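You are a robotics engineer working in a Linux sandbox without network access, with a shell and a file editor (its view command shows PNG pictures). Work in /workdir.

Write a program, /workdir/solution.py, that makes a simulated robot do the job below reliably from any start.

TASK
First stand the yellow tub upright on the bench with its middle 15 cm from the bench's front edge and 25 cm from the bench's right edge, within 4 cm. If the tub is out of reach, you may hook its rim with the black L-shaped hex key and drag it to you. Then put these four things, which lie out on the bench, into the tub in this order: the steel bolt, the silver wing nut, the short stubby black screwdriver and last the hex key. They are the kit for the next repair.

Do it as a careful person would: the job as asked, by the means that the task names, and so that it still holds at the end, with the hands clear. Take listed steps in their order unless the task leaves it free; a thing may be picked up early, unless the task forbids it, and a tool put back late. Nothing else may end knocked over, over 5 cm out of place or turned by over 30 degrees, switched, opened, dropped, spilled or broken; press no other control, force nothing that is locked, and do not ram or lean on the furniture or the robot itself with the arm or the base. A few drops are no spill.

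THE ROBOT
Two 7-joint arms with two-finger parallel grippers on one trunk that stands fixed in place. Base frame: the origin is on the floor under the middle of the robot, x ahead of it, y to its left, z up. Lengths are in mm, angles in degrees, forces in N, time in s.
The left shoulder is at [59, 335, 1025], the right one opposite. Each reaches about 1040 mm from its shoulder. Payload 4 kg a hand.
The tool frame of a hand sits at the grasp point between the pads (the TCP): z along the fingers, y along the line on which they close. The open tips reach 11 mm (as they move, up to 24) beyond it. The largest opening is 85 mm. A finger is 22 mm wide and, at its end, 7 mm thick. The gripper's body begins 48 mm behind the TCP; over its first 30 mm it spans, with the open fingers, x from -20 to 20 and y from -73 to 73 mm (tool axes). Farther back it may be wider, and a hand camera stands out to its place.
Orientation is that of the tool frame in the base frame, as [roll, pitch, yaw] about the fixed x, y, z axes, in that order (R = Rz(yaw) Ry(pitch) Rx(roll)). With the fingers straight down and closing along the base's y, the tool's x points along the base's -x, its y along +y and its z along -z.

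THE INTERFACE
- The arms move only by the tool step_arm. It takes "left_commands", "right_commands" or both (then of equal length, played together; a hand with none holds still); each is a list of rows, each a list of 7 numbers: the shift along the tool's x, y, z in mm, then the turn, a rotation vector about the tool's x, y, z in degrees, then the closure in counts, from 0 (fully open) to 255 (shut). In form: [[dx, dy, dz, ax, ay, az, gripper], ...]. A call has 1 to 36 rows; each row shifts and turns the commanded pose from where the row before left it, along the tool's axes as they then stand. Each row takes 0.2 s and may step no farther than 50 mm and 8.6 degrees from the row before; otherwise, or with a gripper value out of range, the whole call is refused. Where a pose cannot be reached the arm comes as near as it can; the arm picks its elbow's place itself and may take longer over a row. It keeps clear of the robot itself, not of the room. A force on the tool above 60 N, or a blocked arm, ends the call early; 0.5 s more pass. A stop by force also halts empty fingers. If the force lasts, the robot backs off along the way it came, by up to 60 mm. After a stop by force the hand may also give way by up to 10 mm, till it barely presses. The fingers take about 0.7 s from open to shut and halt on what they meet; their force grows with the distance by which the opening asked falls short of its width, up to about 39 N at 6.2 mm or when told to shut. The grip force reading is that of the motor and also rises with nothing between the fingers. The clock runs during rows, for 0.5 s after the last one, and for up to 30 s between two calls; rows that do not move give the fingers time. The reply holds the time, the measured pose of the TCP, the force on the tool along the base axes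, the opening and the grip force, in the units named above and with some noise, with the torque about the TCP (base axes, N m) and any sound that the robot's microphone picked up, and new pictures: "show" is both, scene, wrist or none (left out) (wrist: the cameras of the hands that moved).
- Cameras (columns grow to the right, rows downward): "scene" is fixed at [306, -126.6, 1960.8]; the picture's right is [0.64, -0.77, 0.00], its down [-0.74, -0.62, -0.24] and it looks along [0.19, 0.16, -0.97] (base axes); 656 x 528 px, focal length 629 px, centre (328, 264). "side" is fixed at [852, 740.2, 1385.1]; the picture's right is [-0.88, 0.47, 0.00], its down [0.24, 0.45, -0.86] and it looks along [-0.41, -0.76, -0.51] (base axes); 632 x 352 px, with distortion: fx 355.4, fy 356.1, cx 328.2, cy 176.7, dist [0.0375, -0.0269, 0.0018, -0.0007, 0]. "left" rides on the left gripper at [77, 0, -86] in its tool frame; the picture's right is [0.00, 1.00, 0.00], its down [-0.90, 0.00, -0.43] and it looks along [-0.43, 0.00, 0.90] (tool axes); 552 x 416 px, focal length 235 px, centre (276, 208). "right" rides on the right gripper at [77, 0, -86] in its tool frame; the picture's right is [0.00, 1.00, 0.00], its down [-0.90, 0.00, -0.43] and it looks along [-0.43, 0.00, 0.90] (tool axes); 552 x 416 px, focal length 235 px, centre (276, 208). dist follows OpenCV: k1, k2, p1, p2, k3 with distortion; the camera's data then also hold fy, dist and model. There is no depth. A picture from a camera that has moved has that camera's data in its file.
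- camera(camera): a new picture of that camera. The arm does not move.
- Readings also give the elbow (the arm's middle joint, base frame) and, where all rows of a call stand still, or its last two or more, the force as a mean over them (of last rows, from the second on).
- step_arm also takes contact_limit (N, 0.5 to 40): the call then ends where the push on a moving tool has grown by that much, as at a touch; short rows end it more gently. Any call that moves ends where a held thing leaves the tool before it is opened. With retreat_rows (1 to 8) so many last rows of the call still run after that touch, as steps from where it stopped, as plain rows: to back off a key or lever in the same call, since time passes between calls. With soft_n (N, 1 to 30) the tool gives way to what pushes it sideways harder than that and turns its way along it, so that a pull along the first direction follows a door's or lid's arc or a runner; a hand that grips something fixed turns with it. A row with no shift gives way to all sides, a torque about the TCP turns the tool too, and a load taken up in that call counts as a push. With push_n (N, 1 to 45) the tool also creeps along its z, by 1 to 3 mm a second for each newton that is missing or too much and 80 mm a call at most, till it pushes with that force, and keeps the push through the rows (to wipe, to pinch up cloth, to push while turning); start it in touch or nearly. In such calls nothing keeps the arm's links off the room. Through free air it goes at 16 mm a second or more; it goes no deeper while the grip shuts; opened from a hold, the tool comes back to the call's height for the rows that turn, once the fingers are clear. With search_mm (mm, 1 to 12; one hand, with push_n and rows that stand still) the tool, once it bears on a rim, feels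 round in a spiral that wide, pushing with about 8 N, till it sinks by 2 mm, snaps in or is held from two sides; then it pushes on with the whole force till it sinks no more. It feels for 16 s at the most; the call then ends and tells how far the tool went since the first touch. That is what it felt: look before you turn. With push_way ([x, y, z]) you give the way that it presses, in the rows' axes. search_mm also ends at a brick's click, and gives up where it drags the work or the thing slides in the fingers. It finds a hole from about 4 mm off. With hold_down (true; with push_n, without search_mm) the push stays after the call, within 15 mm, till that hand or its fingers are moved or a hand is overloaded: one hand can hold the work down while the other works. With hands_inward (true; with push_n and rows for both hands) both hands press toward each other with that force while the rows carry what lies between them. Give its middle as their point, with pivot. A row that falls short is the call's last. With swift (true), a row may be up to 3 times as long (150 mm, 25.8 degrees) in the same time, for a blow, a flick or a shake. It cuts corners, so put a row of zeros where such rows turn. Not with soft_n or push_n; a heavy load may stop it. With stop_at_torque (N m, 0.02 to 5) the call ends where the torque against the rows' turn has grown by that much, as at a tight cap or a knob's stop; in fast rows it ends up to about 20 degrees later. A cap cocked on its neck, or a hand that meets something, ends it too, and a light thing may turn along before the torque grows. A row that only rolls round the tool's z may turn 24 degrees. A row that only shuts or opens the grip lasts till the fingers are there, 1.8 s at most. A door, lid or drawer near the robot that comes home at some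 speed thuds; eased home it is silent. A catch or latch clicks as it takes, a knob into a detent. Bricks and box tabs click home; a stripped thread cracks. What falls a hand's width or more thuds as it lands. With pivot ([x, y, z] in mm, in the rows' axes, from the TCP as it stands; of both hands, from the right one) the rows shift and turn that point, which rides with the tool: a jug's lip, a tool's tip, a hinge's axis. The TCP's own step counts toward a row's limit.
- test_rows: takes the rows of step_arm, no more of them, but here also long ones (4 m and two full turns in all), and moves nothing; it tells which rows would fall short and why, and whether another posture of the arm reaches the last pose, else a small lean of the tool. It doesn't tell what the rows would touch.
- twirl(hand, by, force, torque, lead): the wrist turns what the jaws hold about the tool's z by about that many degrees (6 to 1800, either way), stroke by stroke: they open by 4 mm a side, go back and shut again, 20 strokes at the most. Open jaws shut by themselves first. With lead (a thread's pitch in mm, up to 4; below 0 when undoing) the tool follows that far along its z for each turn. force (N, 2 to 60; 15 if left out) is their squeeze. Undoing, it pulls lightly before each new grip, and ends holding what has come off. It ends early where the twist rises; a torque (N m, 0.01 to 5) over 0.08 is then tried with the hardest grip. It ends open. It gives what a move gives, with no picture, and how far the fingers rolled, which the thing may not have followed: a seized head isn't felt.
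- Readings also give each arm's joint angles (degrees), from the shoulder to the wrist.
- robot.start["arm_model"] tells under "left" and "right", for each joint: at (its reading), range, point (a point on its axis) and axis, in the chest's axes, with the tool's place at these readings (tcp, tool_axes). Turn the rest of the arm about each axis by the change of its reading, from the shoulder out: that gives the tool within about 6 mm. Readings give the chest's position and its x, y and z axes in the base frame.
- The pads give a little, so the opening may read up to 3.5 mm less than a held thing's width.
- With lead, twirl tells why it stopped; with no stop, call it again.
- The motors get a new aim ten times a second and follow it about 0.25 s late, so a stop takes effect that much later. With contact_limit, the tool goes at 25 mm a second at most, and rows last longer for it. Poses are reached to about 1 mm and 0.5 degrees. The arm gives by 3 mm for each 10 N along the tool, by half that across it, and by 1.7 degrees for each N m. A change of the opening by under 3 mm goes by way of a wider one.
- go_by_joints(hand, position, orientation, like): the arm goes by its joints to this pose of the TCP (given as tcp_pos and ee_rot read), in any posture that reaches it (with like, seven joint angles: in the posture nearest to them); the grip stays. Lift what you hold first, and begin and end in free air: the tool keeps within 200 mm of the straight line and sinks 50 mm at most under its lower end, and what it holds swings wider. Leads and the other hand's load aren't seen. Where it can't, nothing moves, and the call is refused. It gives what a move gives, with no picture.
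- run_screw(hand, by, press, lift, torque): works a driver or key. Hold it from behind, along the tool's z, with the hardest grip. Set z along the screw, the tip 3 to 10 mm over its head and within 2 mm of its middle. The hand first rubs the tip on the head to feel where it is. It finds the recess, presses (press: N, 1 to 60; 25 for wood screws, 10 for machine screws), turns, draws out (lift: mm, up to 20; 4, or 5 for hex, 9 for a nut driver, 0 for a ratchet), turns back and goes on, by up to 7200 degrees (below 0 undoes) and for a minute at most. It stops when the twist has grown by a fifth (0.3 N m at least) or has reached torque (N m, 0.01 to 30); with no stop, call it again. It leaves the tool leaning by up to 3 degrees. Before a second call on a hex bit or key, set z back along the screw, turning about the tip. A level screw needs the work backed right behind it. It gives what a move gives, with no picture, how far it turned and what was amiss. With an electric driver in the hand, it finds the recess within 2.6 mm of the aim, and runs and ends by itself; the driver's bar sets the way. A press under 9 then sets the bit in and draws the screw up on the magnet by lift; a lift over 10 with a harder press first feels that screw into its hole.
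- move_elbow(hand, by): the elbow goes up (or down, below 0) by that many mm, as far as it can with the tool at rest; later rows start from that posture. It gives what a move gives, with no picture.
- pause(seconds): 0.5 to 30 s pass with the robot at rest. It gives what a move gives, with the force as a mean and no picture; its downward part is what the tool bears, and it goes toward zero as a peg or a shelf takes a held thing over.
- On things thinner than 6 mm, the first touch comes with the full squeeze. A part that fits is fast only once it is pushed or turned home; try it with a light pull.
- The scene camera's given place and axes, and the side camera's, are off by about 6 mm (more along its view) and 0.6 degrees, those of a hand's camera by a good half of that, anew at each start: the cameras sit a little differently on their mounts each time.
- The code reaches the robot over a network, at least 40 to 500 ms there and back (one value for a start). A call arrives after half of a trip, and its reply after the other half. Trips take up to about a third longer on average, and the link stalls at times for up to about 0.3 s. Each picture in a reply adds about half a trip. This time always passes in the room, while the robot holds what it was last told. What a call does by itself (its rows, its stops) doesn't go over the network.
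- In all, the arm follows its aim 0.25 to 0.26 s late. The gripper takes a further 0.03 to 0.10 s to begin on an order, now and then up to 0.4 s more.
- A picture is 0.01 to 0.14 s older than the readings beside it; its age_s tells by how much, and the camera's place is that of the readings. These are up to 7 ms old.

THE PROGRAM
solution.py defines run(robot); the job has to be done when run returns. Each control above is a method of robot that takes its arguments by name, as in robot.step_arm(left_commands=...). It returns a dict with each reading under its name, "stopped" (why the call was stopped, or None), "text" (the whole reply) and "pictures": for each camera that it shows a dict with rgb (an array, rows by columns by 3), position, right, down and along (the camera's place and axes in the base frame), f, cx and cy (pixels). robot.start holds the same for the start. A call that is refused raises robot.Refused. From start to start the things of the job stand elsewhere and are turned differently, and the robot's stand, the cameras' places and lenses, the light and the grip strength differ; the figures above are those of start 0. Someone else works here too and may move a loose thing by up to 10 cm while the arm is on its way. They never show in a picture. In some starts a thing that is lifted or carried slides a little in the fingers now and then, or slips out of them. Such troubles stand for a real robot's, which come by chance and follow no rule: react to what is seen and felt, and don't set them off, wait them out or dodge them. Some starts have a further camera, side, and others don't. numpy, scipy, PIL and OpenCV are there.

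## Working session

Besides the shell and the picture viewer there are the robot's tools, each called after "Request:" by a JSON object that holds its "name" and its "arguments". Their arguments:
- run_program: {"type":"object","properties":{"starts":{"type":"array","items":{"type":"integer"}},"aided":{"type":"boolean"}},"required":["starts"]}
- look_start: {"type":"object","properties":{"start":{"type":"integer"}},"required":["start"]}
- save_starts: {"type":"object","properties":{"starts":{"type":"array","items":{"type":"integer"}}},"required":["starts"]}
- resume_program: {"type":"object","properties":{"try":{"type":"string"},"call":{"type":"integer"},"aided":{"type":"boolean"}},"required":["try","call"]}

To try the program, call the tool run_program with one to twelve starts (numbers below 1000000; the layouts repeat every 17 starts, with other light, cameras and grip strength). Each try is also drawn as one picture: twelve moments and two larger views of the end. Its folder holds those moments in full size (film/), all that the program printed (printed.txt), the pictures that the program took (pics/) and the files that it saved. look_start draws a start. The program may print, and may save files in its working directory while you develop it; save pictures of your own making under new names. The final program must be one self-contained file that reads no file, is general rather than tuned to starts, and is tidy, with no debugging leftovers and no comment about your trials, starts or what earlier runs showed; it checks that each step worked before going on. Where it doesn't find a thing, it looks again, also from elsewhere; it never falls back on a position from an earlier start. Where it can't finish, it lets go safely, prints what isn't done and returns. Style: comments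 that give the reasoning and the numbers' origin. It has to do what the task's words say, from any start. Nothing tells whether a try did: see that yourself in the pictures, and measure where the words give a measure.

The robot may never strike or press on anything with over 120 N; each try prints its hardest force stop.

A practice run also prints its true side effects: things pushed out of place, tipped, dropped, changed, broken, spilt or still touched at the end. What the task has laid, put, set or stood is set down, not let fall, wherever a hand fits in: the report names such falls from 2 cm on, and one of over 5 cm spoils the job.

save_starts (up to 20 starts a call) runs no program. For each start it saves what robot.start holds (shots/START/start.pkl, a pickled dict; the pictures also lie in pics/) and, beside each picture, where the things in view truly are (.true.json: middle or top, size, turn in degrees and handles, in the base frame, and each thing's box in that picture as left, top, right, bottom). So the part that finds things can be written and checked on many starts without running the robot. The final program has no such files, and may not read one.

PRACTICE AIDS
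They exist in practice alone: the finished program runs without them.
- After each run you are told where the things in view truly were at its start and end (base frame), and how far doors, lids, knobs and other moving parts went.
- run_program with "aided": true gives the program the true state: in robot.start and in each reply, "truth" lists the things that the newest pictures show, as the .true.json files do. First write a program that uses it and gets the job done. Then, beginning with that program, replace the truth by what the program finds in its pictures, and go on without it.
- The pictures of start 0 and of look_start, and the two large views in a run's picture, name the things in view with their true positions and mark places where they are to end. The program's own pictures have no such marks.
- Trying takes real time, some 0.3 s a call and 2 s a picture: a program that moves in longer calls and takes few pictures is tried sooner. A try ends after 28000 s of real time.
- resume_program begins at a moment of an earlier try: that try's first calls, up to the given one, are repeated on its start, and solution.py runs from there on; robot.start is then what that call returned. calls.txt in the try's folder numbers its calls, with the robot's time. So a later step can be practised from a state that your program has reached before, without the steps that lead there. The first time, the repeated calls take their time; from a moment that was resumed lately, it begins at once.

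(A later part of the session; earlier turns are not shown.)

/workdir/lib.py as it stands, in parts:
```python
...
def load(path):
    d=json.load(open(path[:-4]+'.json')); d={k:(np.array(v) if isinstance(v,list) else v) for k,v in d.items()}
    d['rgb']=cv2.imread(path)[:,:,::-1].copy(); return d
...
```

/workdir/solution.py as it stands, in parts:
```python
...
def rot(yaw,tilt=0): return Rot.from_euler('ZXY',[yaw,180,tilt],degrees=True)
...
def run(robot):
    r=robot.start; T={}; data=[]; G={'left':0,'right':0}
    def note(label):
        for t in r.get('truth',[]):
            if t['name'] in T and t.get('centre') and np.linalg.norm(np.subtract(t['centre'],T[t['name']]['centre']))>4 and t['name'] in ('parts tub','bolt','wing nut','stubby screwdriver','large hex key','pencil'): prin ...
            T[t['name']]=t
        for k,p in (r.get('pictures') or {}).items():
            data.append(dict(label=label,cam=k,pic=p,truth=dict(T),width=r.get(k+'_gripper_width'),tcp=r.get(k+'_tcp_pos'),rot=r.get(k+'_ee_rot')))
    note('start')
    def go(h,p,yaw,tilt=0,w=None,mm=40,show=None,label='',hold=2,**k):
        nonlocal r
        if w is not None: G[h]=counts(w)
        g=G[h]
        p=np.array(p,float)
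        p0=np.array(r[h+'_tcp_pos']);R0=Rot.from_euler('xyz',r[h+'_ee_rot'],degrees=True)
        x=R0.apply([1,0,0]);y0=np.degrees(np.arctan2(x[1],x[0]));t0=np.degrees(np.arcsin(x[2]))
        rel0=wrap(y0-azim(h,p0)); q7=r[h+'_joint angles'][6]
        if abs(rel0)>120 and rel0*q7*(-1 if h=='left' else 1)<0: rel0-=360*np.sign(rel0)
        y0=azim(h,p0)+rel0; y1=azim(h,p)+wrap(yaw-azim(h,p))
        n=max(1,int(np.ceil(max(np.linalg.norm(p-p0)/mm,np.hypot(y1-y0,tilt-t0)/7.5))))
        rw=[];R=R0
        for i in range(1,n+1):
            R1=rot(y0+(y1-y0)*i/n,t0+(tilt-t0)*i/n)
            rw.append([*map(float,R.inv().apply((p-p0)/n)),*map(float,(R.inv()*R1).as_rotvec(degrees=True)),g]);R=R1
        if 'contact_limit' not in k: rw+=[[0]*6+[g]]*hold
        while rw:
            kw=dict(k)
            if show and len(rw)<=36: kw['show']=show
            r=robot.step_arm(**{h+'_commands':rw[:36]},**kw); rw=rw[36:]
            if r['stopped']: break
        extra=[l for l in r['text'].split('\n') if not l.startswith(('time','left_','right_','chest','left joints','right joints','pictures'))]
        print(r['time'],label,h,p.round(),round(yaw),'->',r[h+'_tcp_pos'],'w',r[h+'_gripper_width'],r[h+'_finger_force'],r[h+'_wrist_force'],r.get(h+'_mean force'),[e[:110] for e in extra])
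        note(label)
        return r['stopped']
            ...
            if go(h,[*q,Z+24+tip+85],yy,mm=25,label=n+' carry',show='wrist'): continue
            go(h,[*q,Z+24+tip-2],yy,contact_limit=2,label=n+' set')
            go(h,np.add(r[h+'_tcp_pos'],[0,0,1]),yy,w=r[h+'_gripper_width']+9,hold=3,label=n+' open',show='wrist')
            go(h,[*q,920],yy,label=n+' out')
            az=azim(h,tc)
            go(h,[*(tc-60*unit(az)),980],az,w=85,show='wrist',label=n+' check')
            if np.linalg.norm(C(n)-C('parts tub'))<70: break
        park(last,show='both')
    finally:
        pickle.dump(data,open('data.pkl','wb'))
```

```bash
cd /workdir; cut -c1-200 runs/006_start13/printed.txt | grep -v "survey\| up \|park"; ls runs/006_start13
```

```text
goal [560. -50.]
tub grasp (np.float64(40.74364224594781), -1, 0, 25)
41.1 tub look right [ 837. -246.  959.] 7 -> [837.1, -248.2, 953.5] w 85.3 0.1 [-0.8, -0.1, -0.4] [0.33, -0.07, 0.2] []
    truth moved bolt [616.0, 259.0, 809.0] -> [1091.0, -12.0, 1020.0] 0.0 0 [1012.0, 1029.0]
43.1 tub pre right [ 845. -286.  915.] -24 -> [844.5, -285.3, 914.7] w 40.2 0.0 [0.1, -0.1, 0.0] [-0.23, -0.23, -0.16] []
    truth moved bolt [1091.0, -12.0, 1020.0] -> [616.0, 259.0, 809.0] -77.0 0 [800.0, 817.0]
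    truth moved bolt [616.0, 259.0, 809.0] -> [1091.0, -12.0, 1020.0] 0.0 0 [1012.0, 1029.0]
45.8 tub down right [ 845. -286.  864.] -24 -> [846.7, -286.8, 863.9] w 40.2 0.1 [-0.4, -0.5, -0.3] None []
    truth moved bolt [1091.0, -12.0, 1020.0] -> [616.0, 259.0, 809.0] -77.0 0 [800.0, 817.0]
    truth moved bolt [616.0, 259.0, 809.0] -> [1091.0, -12.0, 1020.0] 0.0 0 [1012.0, 1029.0]
47.4 tub close right [ 845. -286.  864.] -24 -> [844.7, -286.7, 866.3] w 3.4 25.5 [0.3, -0.5, 3.1] [0.08, -0.15, 2.43] []
    truth moved bolt [1091.0, -12.0, 1020.0] -> [616.0, 259.0, 809.0] -77.0 0 [800.0, 817.0]
    truth moved bolt [616.0, 259.0, 809.0] -> [1091.0, -12.0, 1020.0] 0.0 0 [1012.0, 1029.0]
49.0 tub lift right [ 845. -286.  905.] -24 -> [841.9, -287.8, 903.2] w 2.7 25.4 [0.9, 0.1, -0.5] [-0.16, -0.14, -1.35] []
    truth moved parts tub [863.0, -243.0, 836.0] -> [860.0, -245.0, 871.0] 66.0 3 [833.0, 909.0]
    truth moved bolt [1091.0, -12.0, 1020.0] -> [616.0, 259.0, 809.0] -77.0 0 [800.0, 817.0]
    truth moved bolt [616.0, 259.0, 809.0] -> [1091.0, -12.0, 1020.0] 0.0 0 [1012.0, 1029.0]
53.2 tub carry right [608. -50. 905.] 90 -> [607.4, -48.0, 906.2] w 2.7 25.0 [0.2, 0.1, -1.1] [-0.51, 0.27, -1.75] []
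    truth moved parts tub [860.0, -245.0, 871.0] -> [560.0, -49.0, 874.0] 180.0 3 [836.0, 912.0]
    truth moved bolt [1091.0, -12.0, 1020.0] -> [616.0, 259.0, 809.0] -77.0 0 [800.0, 817.0]
55.8 tub set right [608. -50. 855.] 90 -> [607.0, -50.6, 868.5] w 2.7 25.1 [-0.5, 0.7, -1.7] None ['stopped in row 2 (right hand): the force on the tool changed by as much as was asked; the commanded 
    truth moved parts tub [560.0, -49.0, 874.0] -> [560.0, -51.0, 837.0] -180.0 2 [800.0, 874.0]
57.2 tub open right [607. -51. 868.] 90 -> [606.4, -49.9, 867.7] w 30.1 0.3 [-0.2, 0.1, -0.2] [-0.15, 0.03, 0.3] []
61.4 tub check right [517. -75. 990.] 30 -> [518.7, -74.9, 988.6] w 84.7 0.1 [-0.6, -0.5, -0.1] [-0.15, -0.3, 0.05] []
{'name': 'parts tub', 'centre': [560.0, -51.0, 835.0], 'size': [100.0, 160.0, 70.0], 'yaw': -180.0, 'tilt': 0, 'foot_top_z': [800.0, 870.0], 'handles': [[559.0, 26.0, 834.0]]}
71.4 bolt look left [576. 264. 930.] -8 -> [580.5, 267.3, 929.1] w 85.4 0.0 [0.5, 0.5, 0.1] [0.52, -0.45, 0.31] []
74.5 bolt pre left [615. 262. 900.] -77 -> [614.0, 259.7, 898.0] w 85.4 0.1 [-0.1, 0.2, -0.4] [-0.14, -0.32, -0.3] []
75.9 bolt low left [615. 262. 850.] -77 -> [614.8, 262.8, 850.6] w 30.4 0.1 [0.4, -0.5, -0.5] [0.37, -0.01, -0.51] []
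77.6 bolt down left [615. 262. 826.] -77 -> [614.5, 262.5, 825.3] w 30.4 0.1 [-0.4, -0.5, 0.2] None []
79.1 bolt close left [615. 262. 826.] -77 -> [615.8, 261.2, 825.5] w 9.9 29.7 [0.3, 0.0, -0.5] [0.06, -0.32, 0.11] []
81.1 bolt lift left [615. 262. 910.] -77 -> [614.6, 263.8, 910.8] w 9.9 29.8 [1.3, -0.7, -1.7] [0.02, -0.15, -0.39] []
    truth moved bolt [616.0, 258.0, 809.0] -> [615.0, 260.0, 894.0] -78.0 0 [885.0, 903.0]
84.4 bolt carry left [560.   1. 910.] 0 -> [560.6, -0.6, 909.8] w 9.9 29.5 [-0.4, -0.9, -0.8] [-0.11, -0.48, -0.15] []
    truth moved bolt [615.0, 260.0, 894.0] -> [564.0, -1.0, 893.0] -1.0 1 [884.0, 902.0]
88.5 bolt set left [560.   1. 824.] 0 -> [561.4, 0.1, 829.6] w 9.9 29.5 [0.2, -0.9, 0.8] None ['stopped in row 3 (left hand): the force on the tool changed by as much as was asked; the commanded pose 
    truth moved bolt [564.0, -1.0, 893.0] -> [565.0, 0.0, 813.0] -1.0 1 [804.0, 822.0]
89.9 bolt open left [561.   0. 831.] 0 -> [561.4, 0.1, 830.6] w 19.2 0.0 [-0.5, -2.0, 0.1] [-0.02, -0.25, -0.17] []
91.5 bolt out left [560.   1. 920.] 0 -> [557.6, 0.3, 919.9] w 19.2 0.1 [-0.9, 0.6, 0.5] [-0.13, 0.34, 0.62] []
93.7 bolt check left [512. -14. 980.] -38 -> [514.1, -12.6, 979.8] w 84.5 0.1 [-0.2, 0.3, 0.1] [-0.09, -0.05, 0.13] []
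97.4 wing nut look left [656. 178. 930.] -15 -> [656.0, 179.3, 934.3] w 84.5 0.1 [-0.3, 0.0, 0.4] [0.15, 0.31, -0.02] []
100.2 wing nut pre left [695. 168. 900.] 281 -> [695.5, 165.8, 898.1] w 84.5 0.1 [0.4, 0.1, -0.6] [0.31, -0.25, -0.04] []
101.6 wing nut low left [695. 168. 850.] 281 -> [696.8, 169.1, 849.0] w 33.7 0.0 [-0.1, -0.6, -0.1] [0.25, -0.07, -0.46] []
103.2 wing nut down left [695. 168. 826.] 281 -> [696.1, 169.0, 826.9] w 33.7 0.1 [0.5, 0.5, 0.8] None []
104.8 wing nut close left [695. 168. 826.] 281 -> [694.6, 167.9, 827.8] w 12.8 29.7 [0.8, 1.0, 4.1] [0.61, 1.24, 2.73] []
106.8 wing nut lift left [695. 168. 911.] 281 -> [694.4, 166.1, 906.8] w 12.8 29.8 [0.0, 0.6, -1.0] [-0.33, -0.05, 0.17] []
    truth moved wing nut [695.0, 167.0, 810.0] -> [694.0, 165.0, 888.0] 101.0 1 [879.0, 898.0]
110.0 wing nut carry left [559. -25. 911.] 0 -> [557.1, -23.9, 912.4] w 12.8 29.8 [-0.3, 0.4, -0.2] [-0.26, -0.15, -0.32] []
    truth moved wing nut [694.0, 165.0, 888.0] -> [558.0, -24.0, 894.0] -180.0 1 [884.0, 904.0]
114.3 wing nut set left [559. -25. 824.] 0 -> [559.3, -24.0, 832.2] w 12.8 29.7 [-0.2, -0.3, -0.8] None ['stopped in row 3 (left hand): the force on the tool changed by as much as was asked; the comma
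    truth moved wing nut [558.0, -24.0, 894.0] -> [560.0, -24.0, 814.0] -180.0 0 [804.0, 823.0]
115.7 wing nut open left [559. -24. 833.] 0 -> [559.3, -24.1, 832.1] w 21.6 0.1 [-0.4, 0.3, -0.6] [-0.03, -0.2, -0.06] []
117.3 wing nut out left [559. -25. 920.] 0 -> [560.8, -24.9, 922.5] w 21.6 0.1 [0.3, 0.2, 0.8] [-0.21, 0.4, 0.84] []
119.5 wing nut check left [511. -13. 980.] -38 -> [508.9, -13.8, 977.8] w 85.3 0.1 [-0.6, 0.9, -0.5] [-0.2, 0.19, 0.14] []
129.3 stubby screwdriver look right [ 422. -244.  930.] 14 -> [421.8, -242.4, 933.0] w 84.7 0.0 [0.1, 0.4, 0.1] [0.18, 0.52, 0.08] []
131.1 stubby screwdriver pre right [ 448. -245.  900.] 41 -> [447.6, -246.9, 897.7] w 84.7 0.1 [-0.1, 0.4, -0.3] [0.1, 0.04, -0.1] []
132.6 stubby screwdriver low right [ 448. -245.  850.] 41 -> [448.8, -245.6, 850.9] w 30.5 0.0 [-0.2, -0.2, 0.3] [0.43, -0.09, 0.06] []
133.9 stubby screwdriver down right [ 448. -245.  833.] 41 -> [448.3, -244.4, 832.9] w 30.5 0.1 [0.2, -1.1, 0.9] None []
135.5 stubby screwdriver close right [ 448. -245.  833.] 41 -> [447.3, -245.2, 833.7] w 6.0 29.0 [-0.3, -0.1, 0.3] [0.12, 0.34, 0.04] []
137.5 stubby screwdriver lift right [ 448. -245.  918.] 41 -> [447.9, -245.0, 915.6] w 6.0 28.9 [-0.1, -0.5, -0.5] [-0.11, -0.2, -0.5] []
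    truth moved stubby screwdriver [460.0, -234.0, 817.0] -> [461.0, -234.0, 898.0] -139.0 2 [881.0, 916.0]
142.7 stubby screwdriver carry right [556. -55. 918.] -110 -> [556.0, -54.1, 920.4] w 6.0 28.9 [0.6, -0.6, -0.2] [0.0, 0.44, -0.7] []
    truth moved stubby screwdriver [461.0, -234.0, 898.0] -> [550.0, -70.0, 903.0] 70.0 6 [884.0, 922.0]
147.0 stubby screwdriver set right [556. -55. 831.] -110 -> [555.0, -56.7, 838.2] w 6.0 29.0 [-1.0, -0.3, -0.2] None ['stopped in row 3 (right hand): the force on the tool changed by as much as was as
    truth moved stubby screwdriver [550.0, -70.0, 903.0] -> [550.0, -73.0, 821.0] 70.0 10 [801.0, 841.0]
148.4 stubby screwdriver open right [555. -57. 839.] -110 -> [555.2, -57.2, 838.1] w 14.7 0.1 [-0.1, -0.1, -0.3] [0.06, 0.18, 0.22] []
150.0 stubby screwdriver out right [556. -55. 920.] -110 -> [555.7, -54.5, 921.3] w 14.7 0.0 [-0.3, -0.5, 0.7] [-0.21, -0.27, 0.31] []
154.8 stubby screwdriver check right [507. -80. 980.] 30 -> [508.1, -78.1, 979.1] w 85.2 0.0 [-0.7, -0.1, -0.4] [-0.27, 0.1, 0.1] []
164.0 large hex key look left [479. 314. 930.] -3 -> [478.8, 311.9, 930.1] w 85.3 0.0 [-0.9, 0.2, 0.2] [0.63, -0.42, 0.25] []
165.5 large hex key pre left [514. 332. 900.] 344 -> [514.5, 332.7, 900.2] w 85.3 0.0 [0.5, 0.0, -0.1] [0.13, -0.16, -0.11] []
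166.9 large hex key low left [514. 332. 850.] 344 -> [513.7, 331.1, 849.5] w 27.8 0.0 [-0.2, -0.2, 0.5] [0.17, -0.26, -0.56] []
168.5 large hex key down left [514. 332. 825.] 344 -> [513.7, 329.7, 825.9] w 27.8 0.2 [0.5, -1.0, 0.1] None []
170.1 large hex key close left [514. 332. 825.] 344 -> [515.8, 332.0, 825.2] w 8.7 30.1 [0.3, -1.0, 2.9] [-0.3, -0.87, 2.98] []
172.1 large hex key lift left [514. 332. 910.] 344 -> [512.3, 330.0, 908.7] w 8.7 29.5 [0.9, 0.4, -0.6] [-0.23, -0.02, -0.23] []
    truth moved large hex key [520.0, 313.0, 804.0] -> [517.0, 311.0, 887.0] 164.0 0 [883.0, 891.0]
176.3 large hex key carry left [557. -54. 910.] 280 -> [556.6, -50.0, 907.0] w 8.7 30.2 [-0.2, 0.4, 0.2] [0.15, -0.56, -0.72] []
    truth moved large hex key [517.0, 311.0, 887.0] -> [541.0, -62.0, 885.0] 99.0 0 [881.0, 889.0]
179.6 large hex key set left [557. -54. 823.] 280 -> [554.9, -52.7, 853.0] w 8.7 29.0 [0.7, -0.5, 0.3] None ['stopped in row 3 (left hand): the force on the tool changed by as much as was asked; the c
    truth moved bolt [563.0, 3.0, 813.0] -> [559.0, 4.0, 813.0] -1.0 0 [804.0, 821.0]
    truth moved large hex key [541.0, -62.0, 885.0] -> [539.0, -65.0, 831.0] 99.0 1 [827.0, 835.0]
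181.0 large hex key open left [555. -53. 854.] 280 -> [554.4, -53.8, 853.6] w 17.6 0.1 [0.6, 0.1, 0.0] [-0.21, -0.1, 0.28] []
    truth moved large hex key [539.0, -65.0, 831.0] -> [555.0, -60.0, 809.0] 110.0 20 [792.0, 825.0]
182.4 large hex key out left [557. -54. 920.] 280 -> [557.3, -54.4, 922.0] w 17.6 0.0 [0.0, -0.8, -0.7] [-0.37, -0.12, 0.96] []
184.6 large hex key check left [509. -12. 980.] -38 -> [510.9, -13.7, 979.4] w 84.8 0.0 [0.6, 0.5, 1.2] [-0.2, 0.29, 0.07] []
calls.txt
data.pkl
film
film.png
pics
printed.txt
solution.py
```

View /workdir/runs/006_start13/film.png

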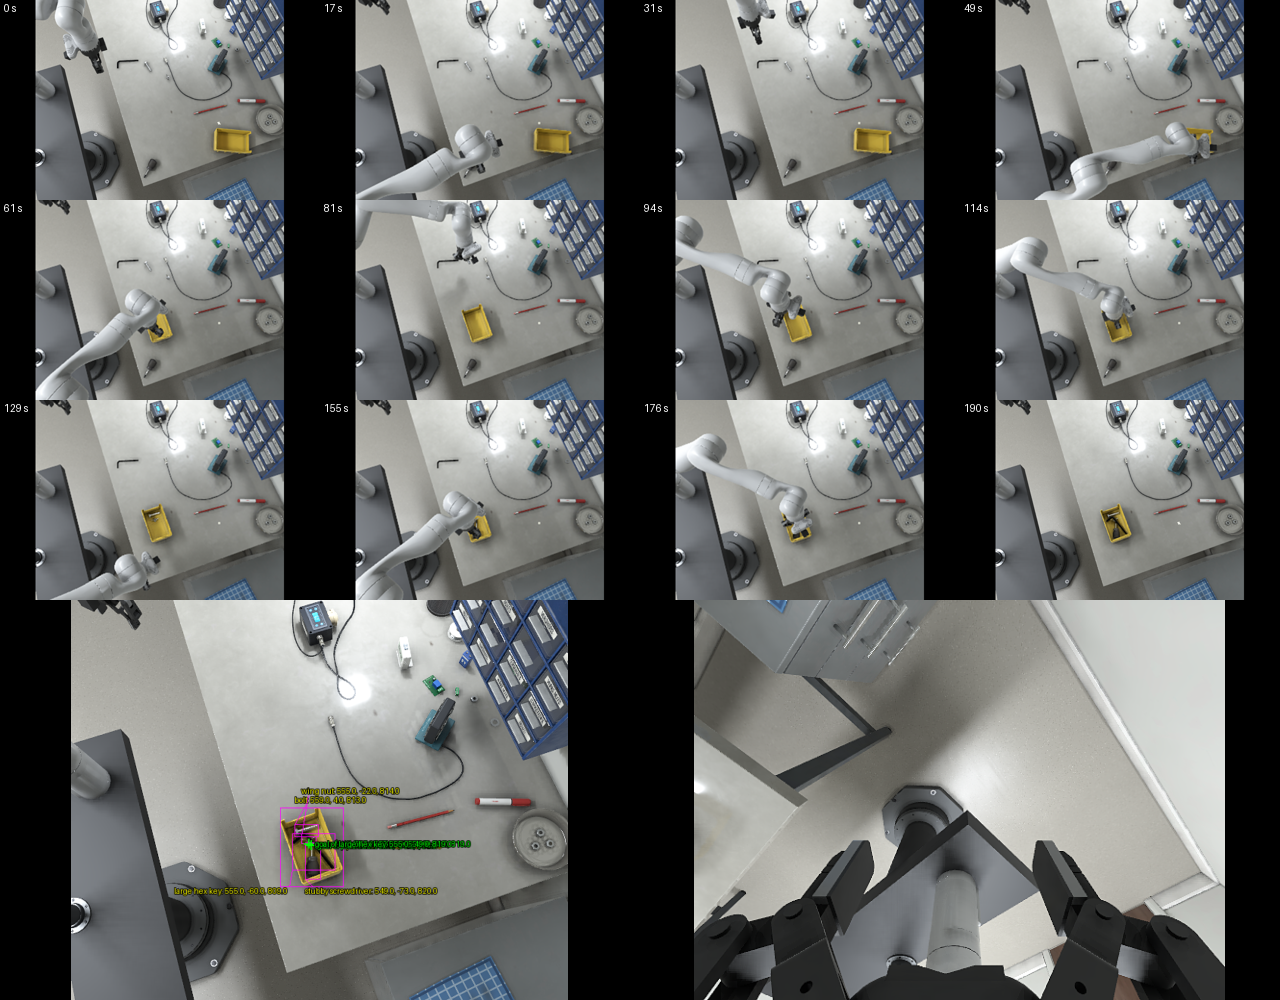

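```bash
cd /workdir; cat > show.py <<'E'
import sys,pickle,cv2,numpy as np,re
out=sys.argv[1]; n=int(sys.argv[2]); sc=float(sys.argv[3]); pat=sys.argv[4]
ims=[]
for run in sys.argv[5:]:
    for i,d in enumerate(pickle.load(open(run+'/data.pkl','rb'))):
        if re.search(pat,d['label']+' '+d['cam']):
            im=cv2.resize(d['pic']['rgb'][:,:,::-1],None,fx=sc,fy=sc,interpolation=cv2.INTER_AREA)
            cv2.putText(im,f"{run.split('start')[-1]}:{i} {d['label']}",(5,18),0,0.55,(0,0,255),1); ims.append(im)
H=max(i.shape[0] for i in ims);W=max(i.shape[1] for i in ims)
M=np.zeros((H*((len(ims)+n-1)//n),W*n,3),np.uint8)
for k,i in enumerate(ims): M[k//n*H:k//n*H+i.shape[0],k%n*W:k%n*W+i.shape[1]]=i
cv2.imwrite(out,M)
E
python3 show.py v/a.png 4 0.9 'check|carry|key open|tub pre|driver open|driver low|nut low' runs/006_start13
```

```text
(no output)
```

View /workdir/v/a.png

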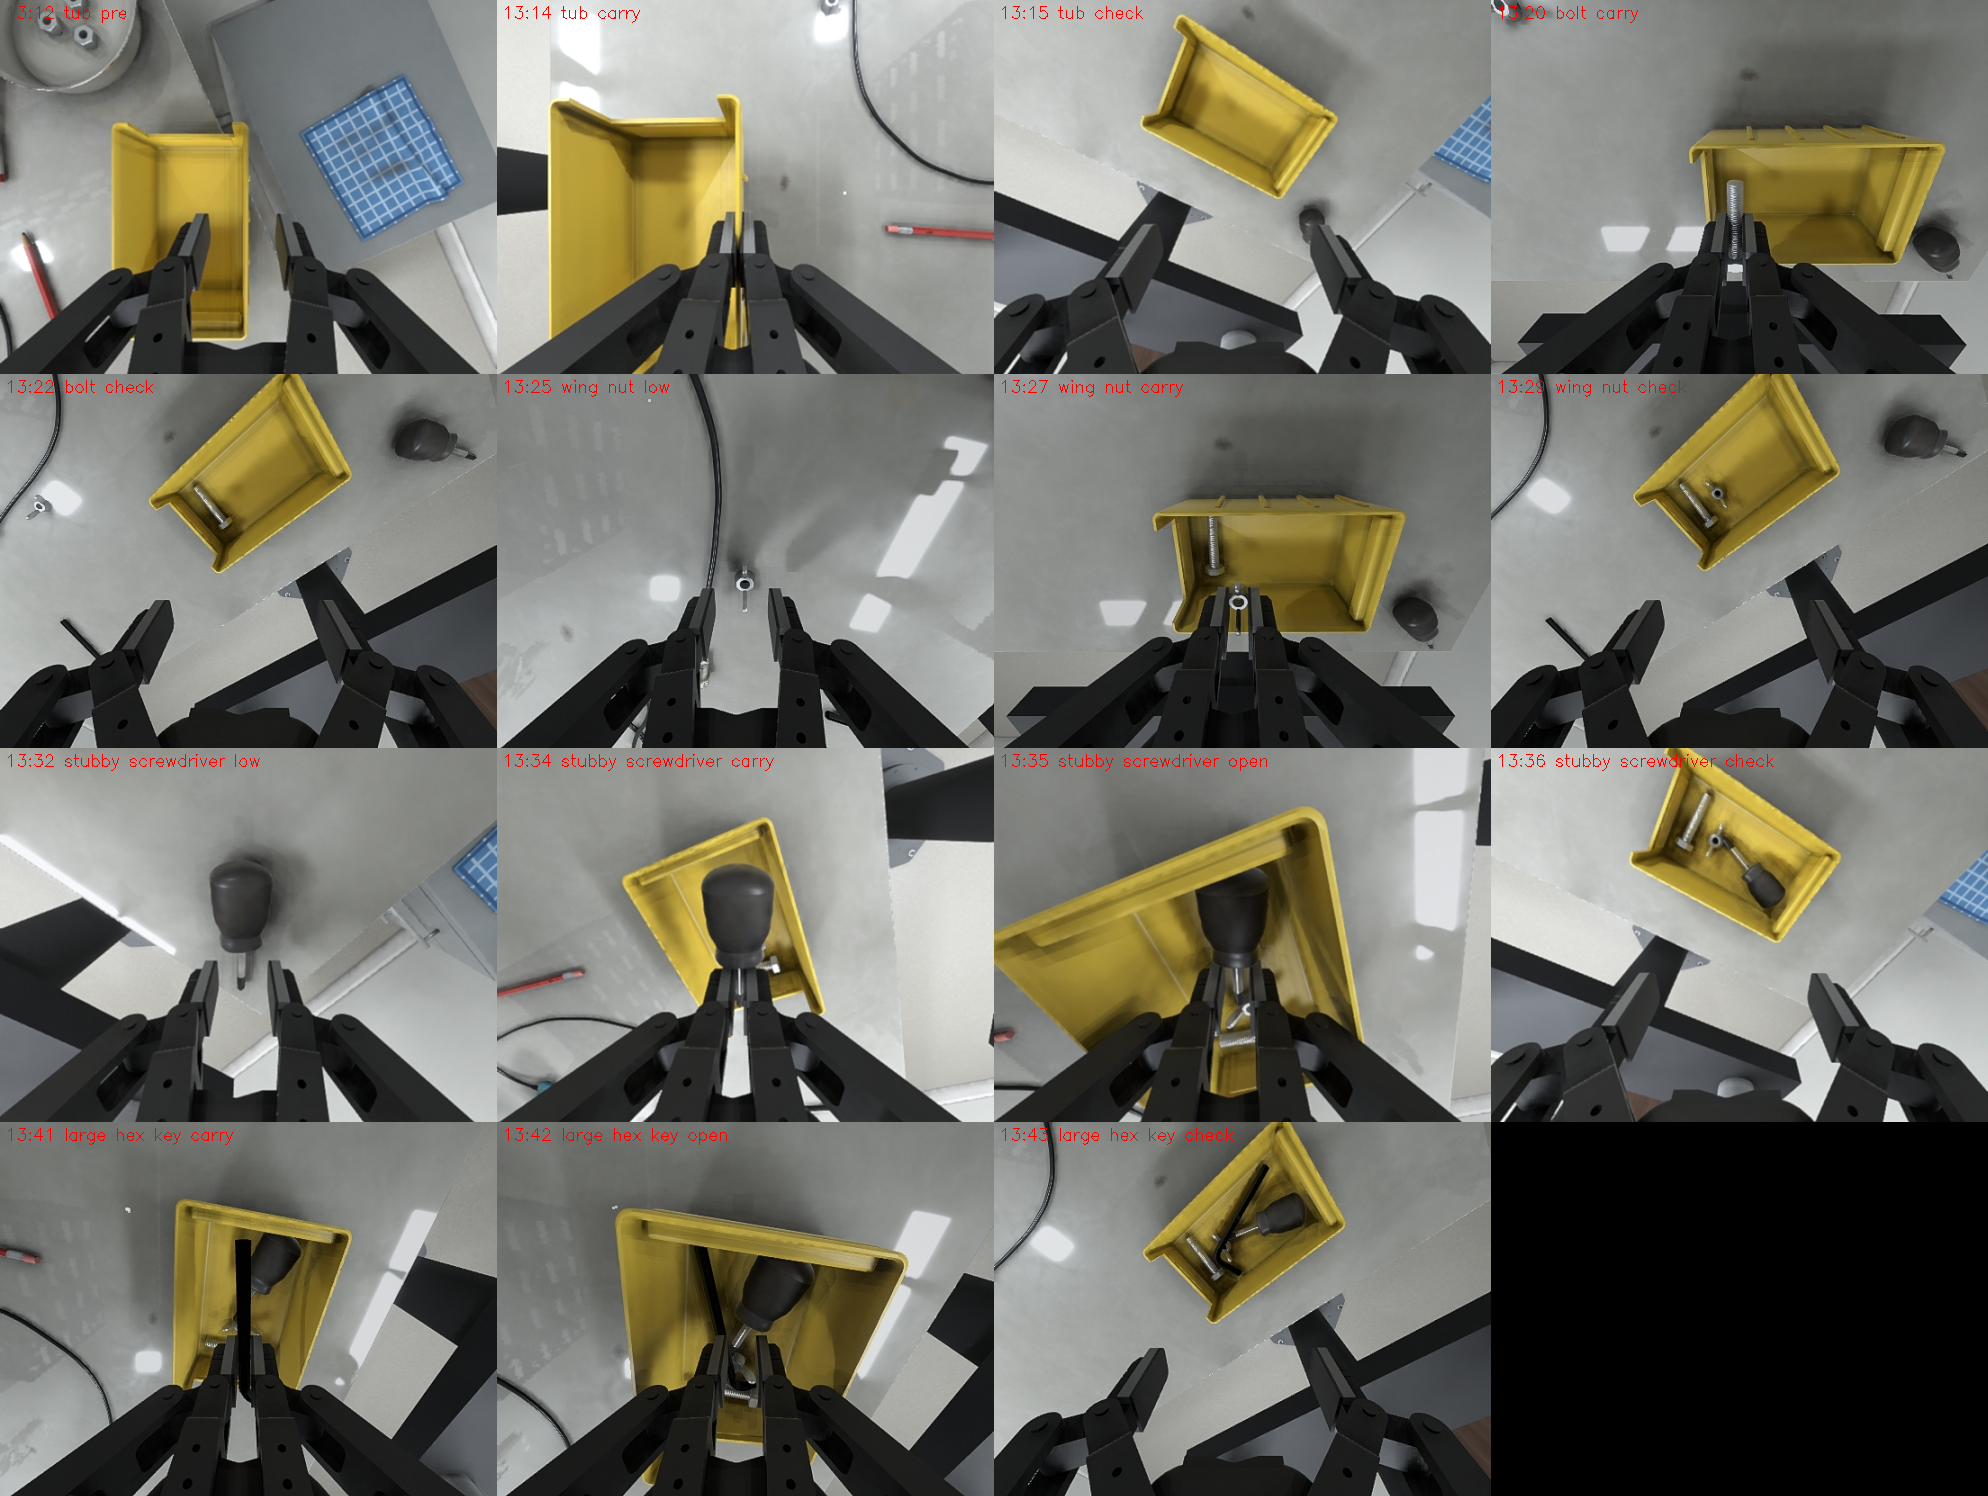

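```bash
cd /workdir; python3 - <<'E'
s=open('solution.py').read()
s=s.replace("""        for t in r.get('truth',[]):
""","""        for t in r.get('truth',[]):
            if t.get('centre') and t['centre'][2]>980: continue
""")
s=s.replace("""        x=R0.apply([1,0,0]);y0""","""        if h in CMD: p0,R0=CMD[h]
        x=R0.apply([1,0,0]);y0""")
s=s.replace("G={'left':0,'right':0}","G={'left':0,'right':0}; CMD={}")
s=s.replace("""        extra=[""","""        if r['stopped'] or np.linalg.norm(p-r[h+'_tcp_pos'])>8: CMD.pop(h,None)
        else: CMD[h]=p,rot(y1,tilt)
        extra=[""")
s=s.replace("[e[:110] for e in extra]","[e[:60] if 'changed by as much' in e else e for e in extra]")
s=s.replace("""    finally:
""","""    finally:
        print('\\n'*900)
""")
open('solution.py','w').write(s)
E
```

```text
(no output)
```

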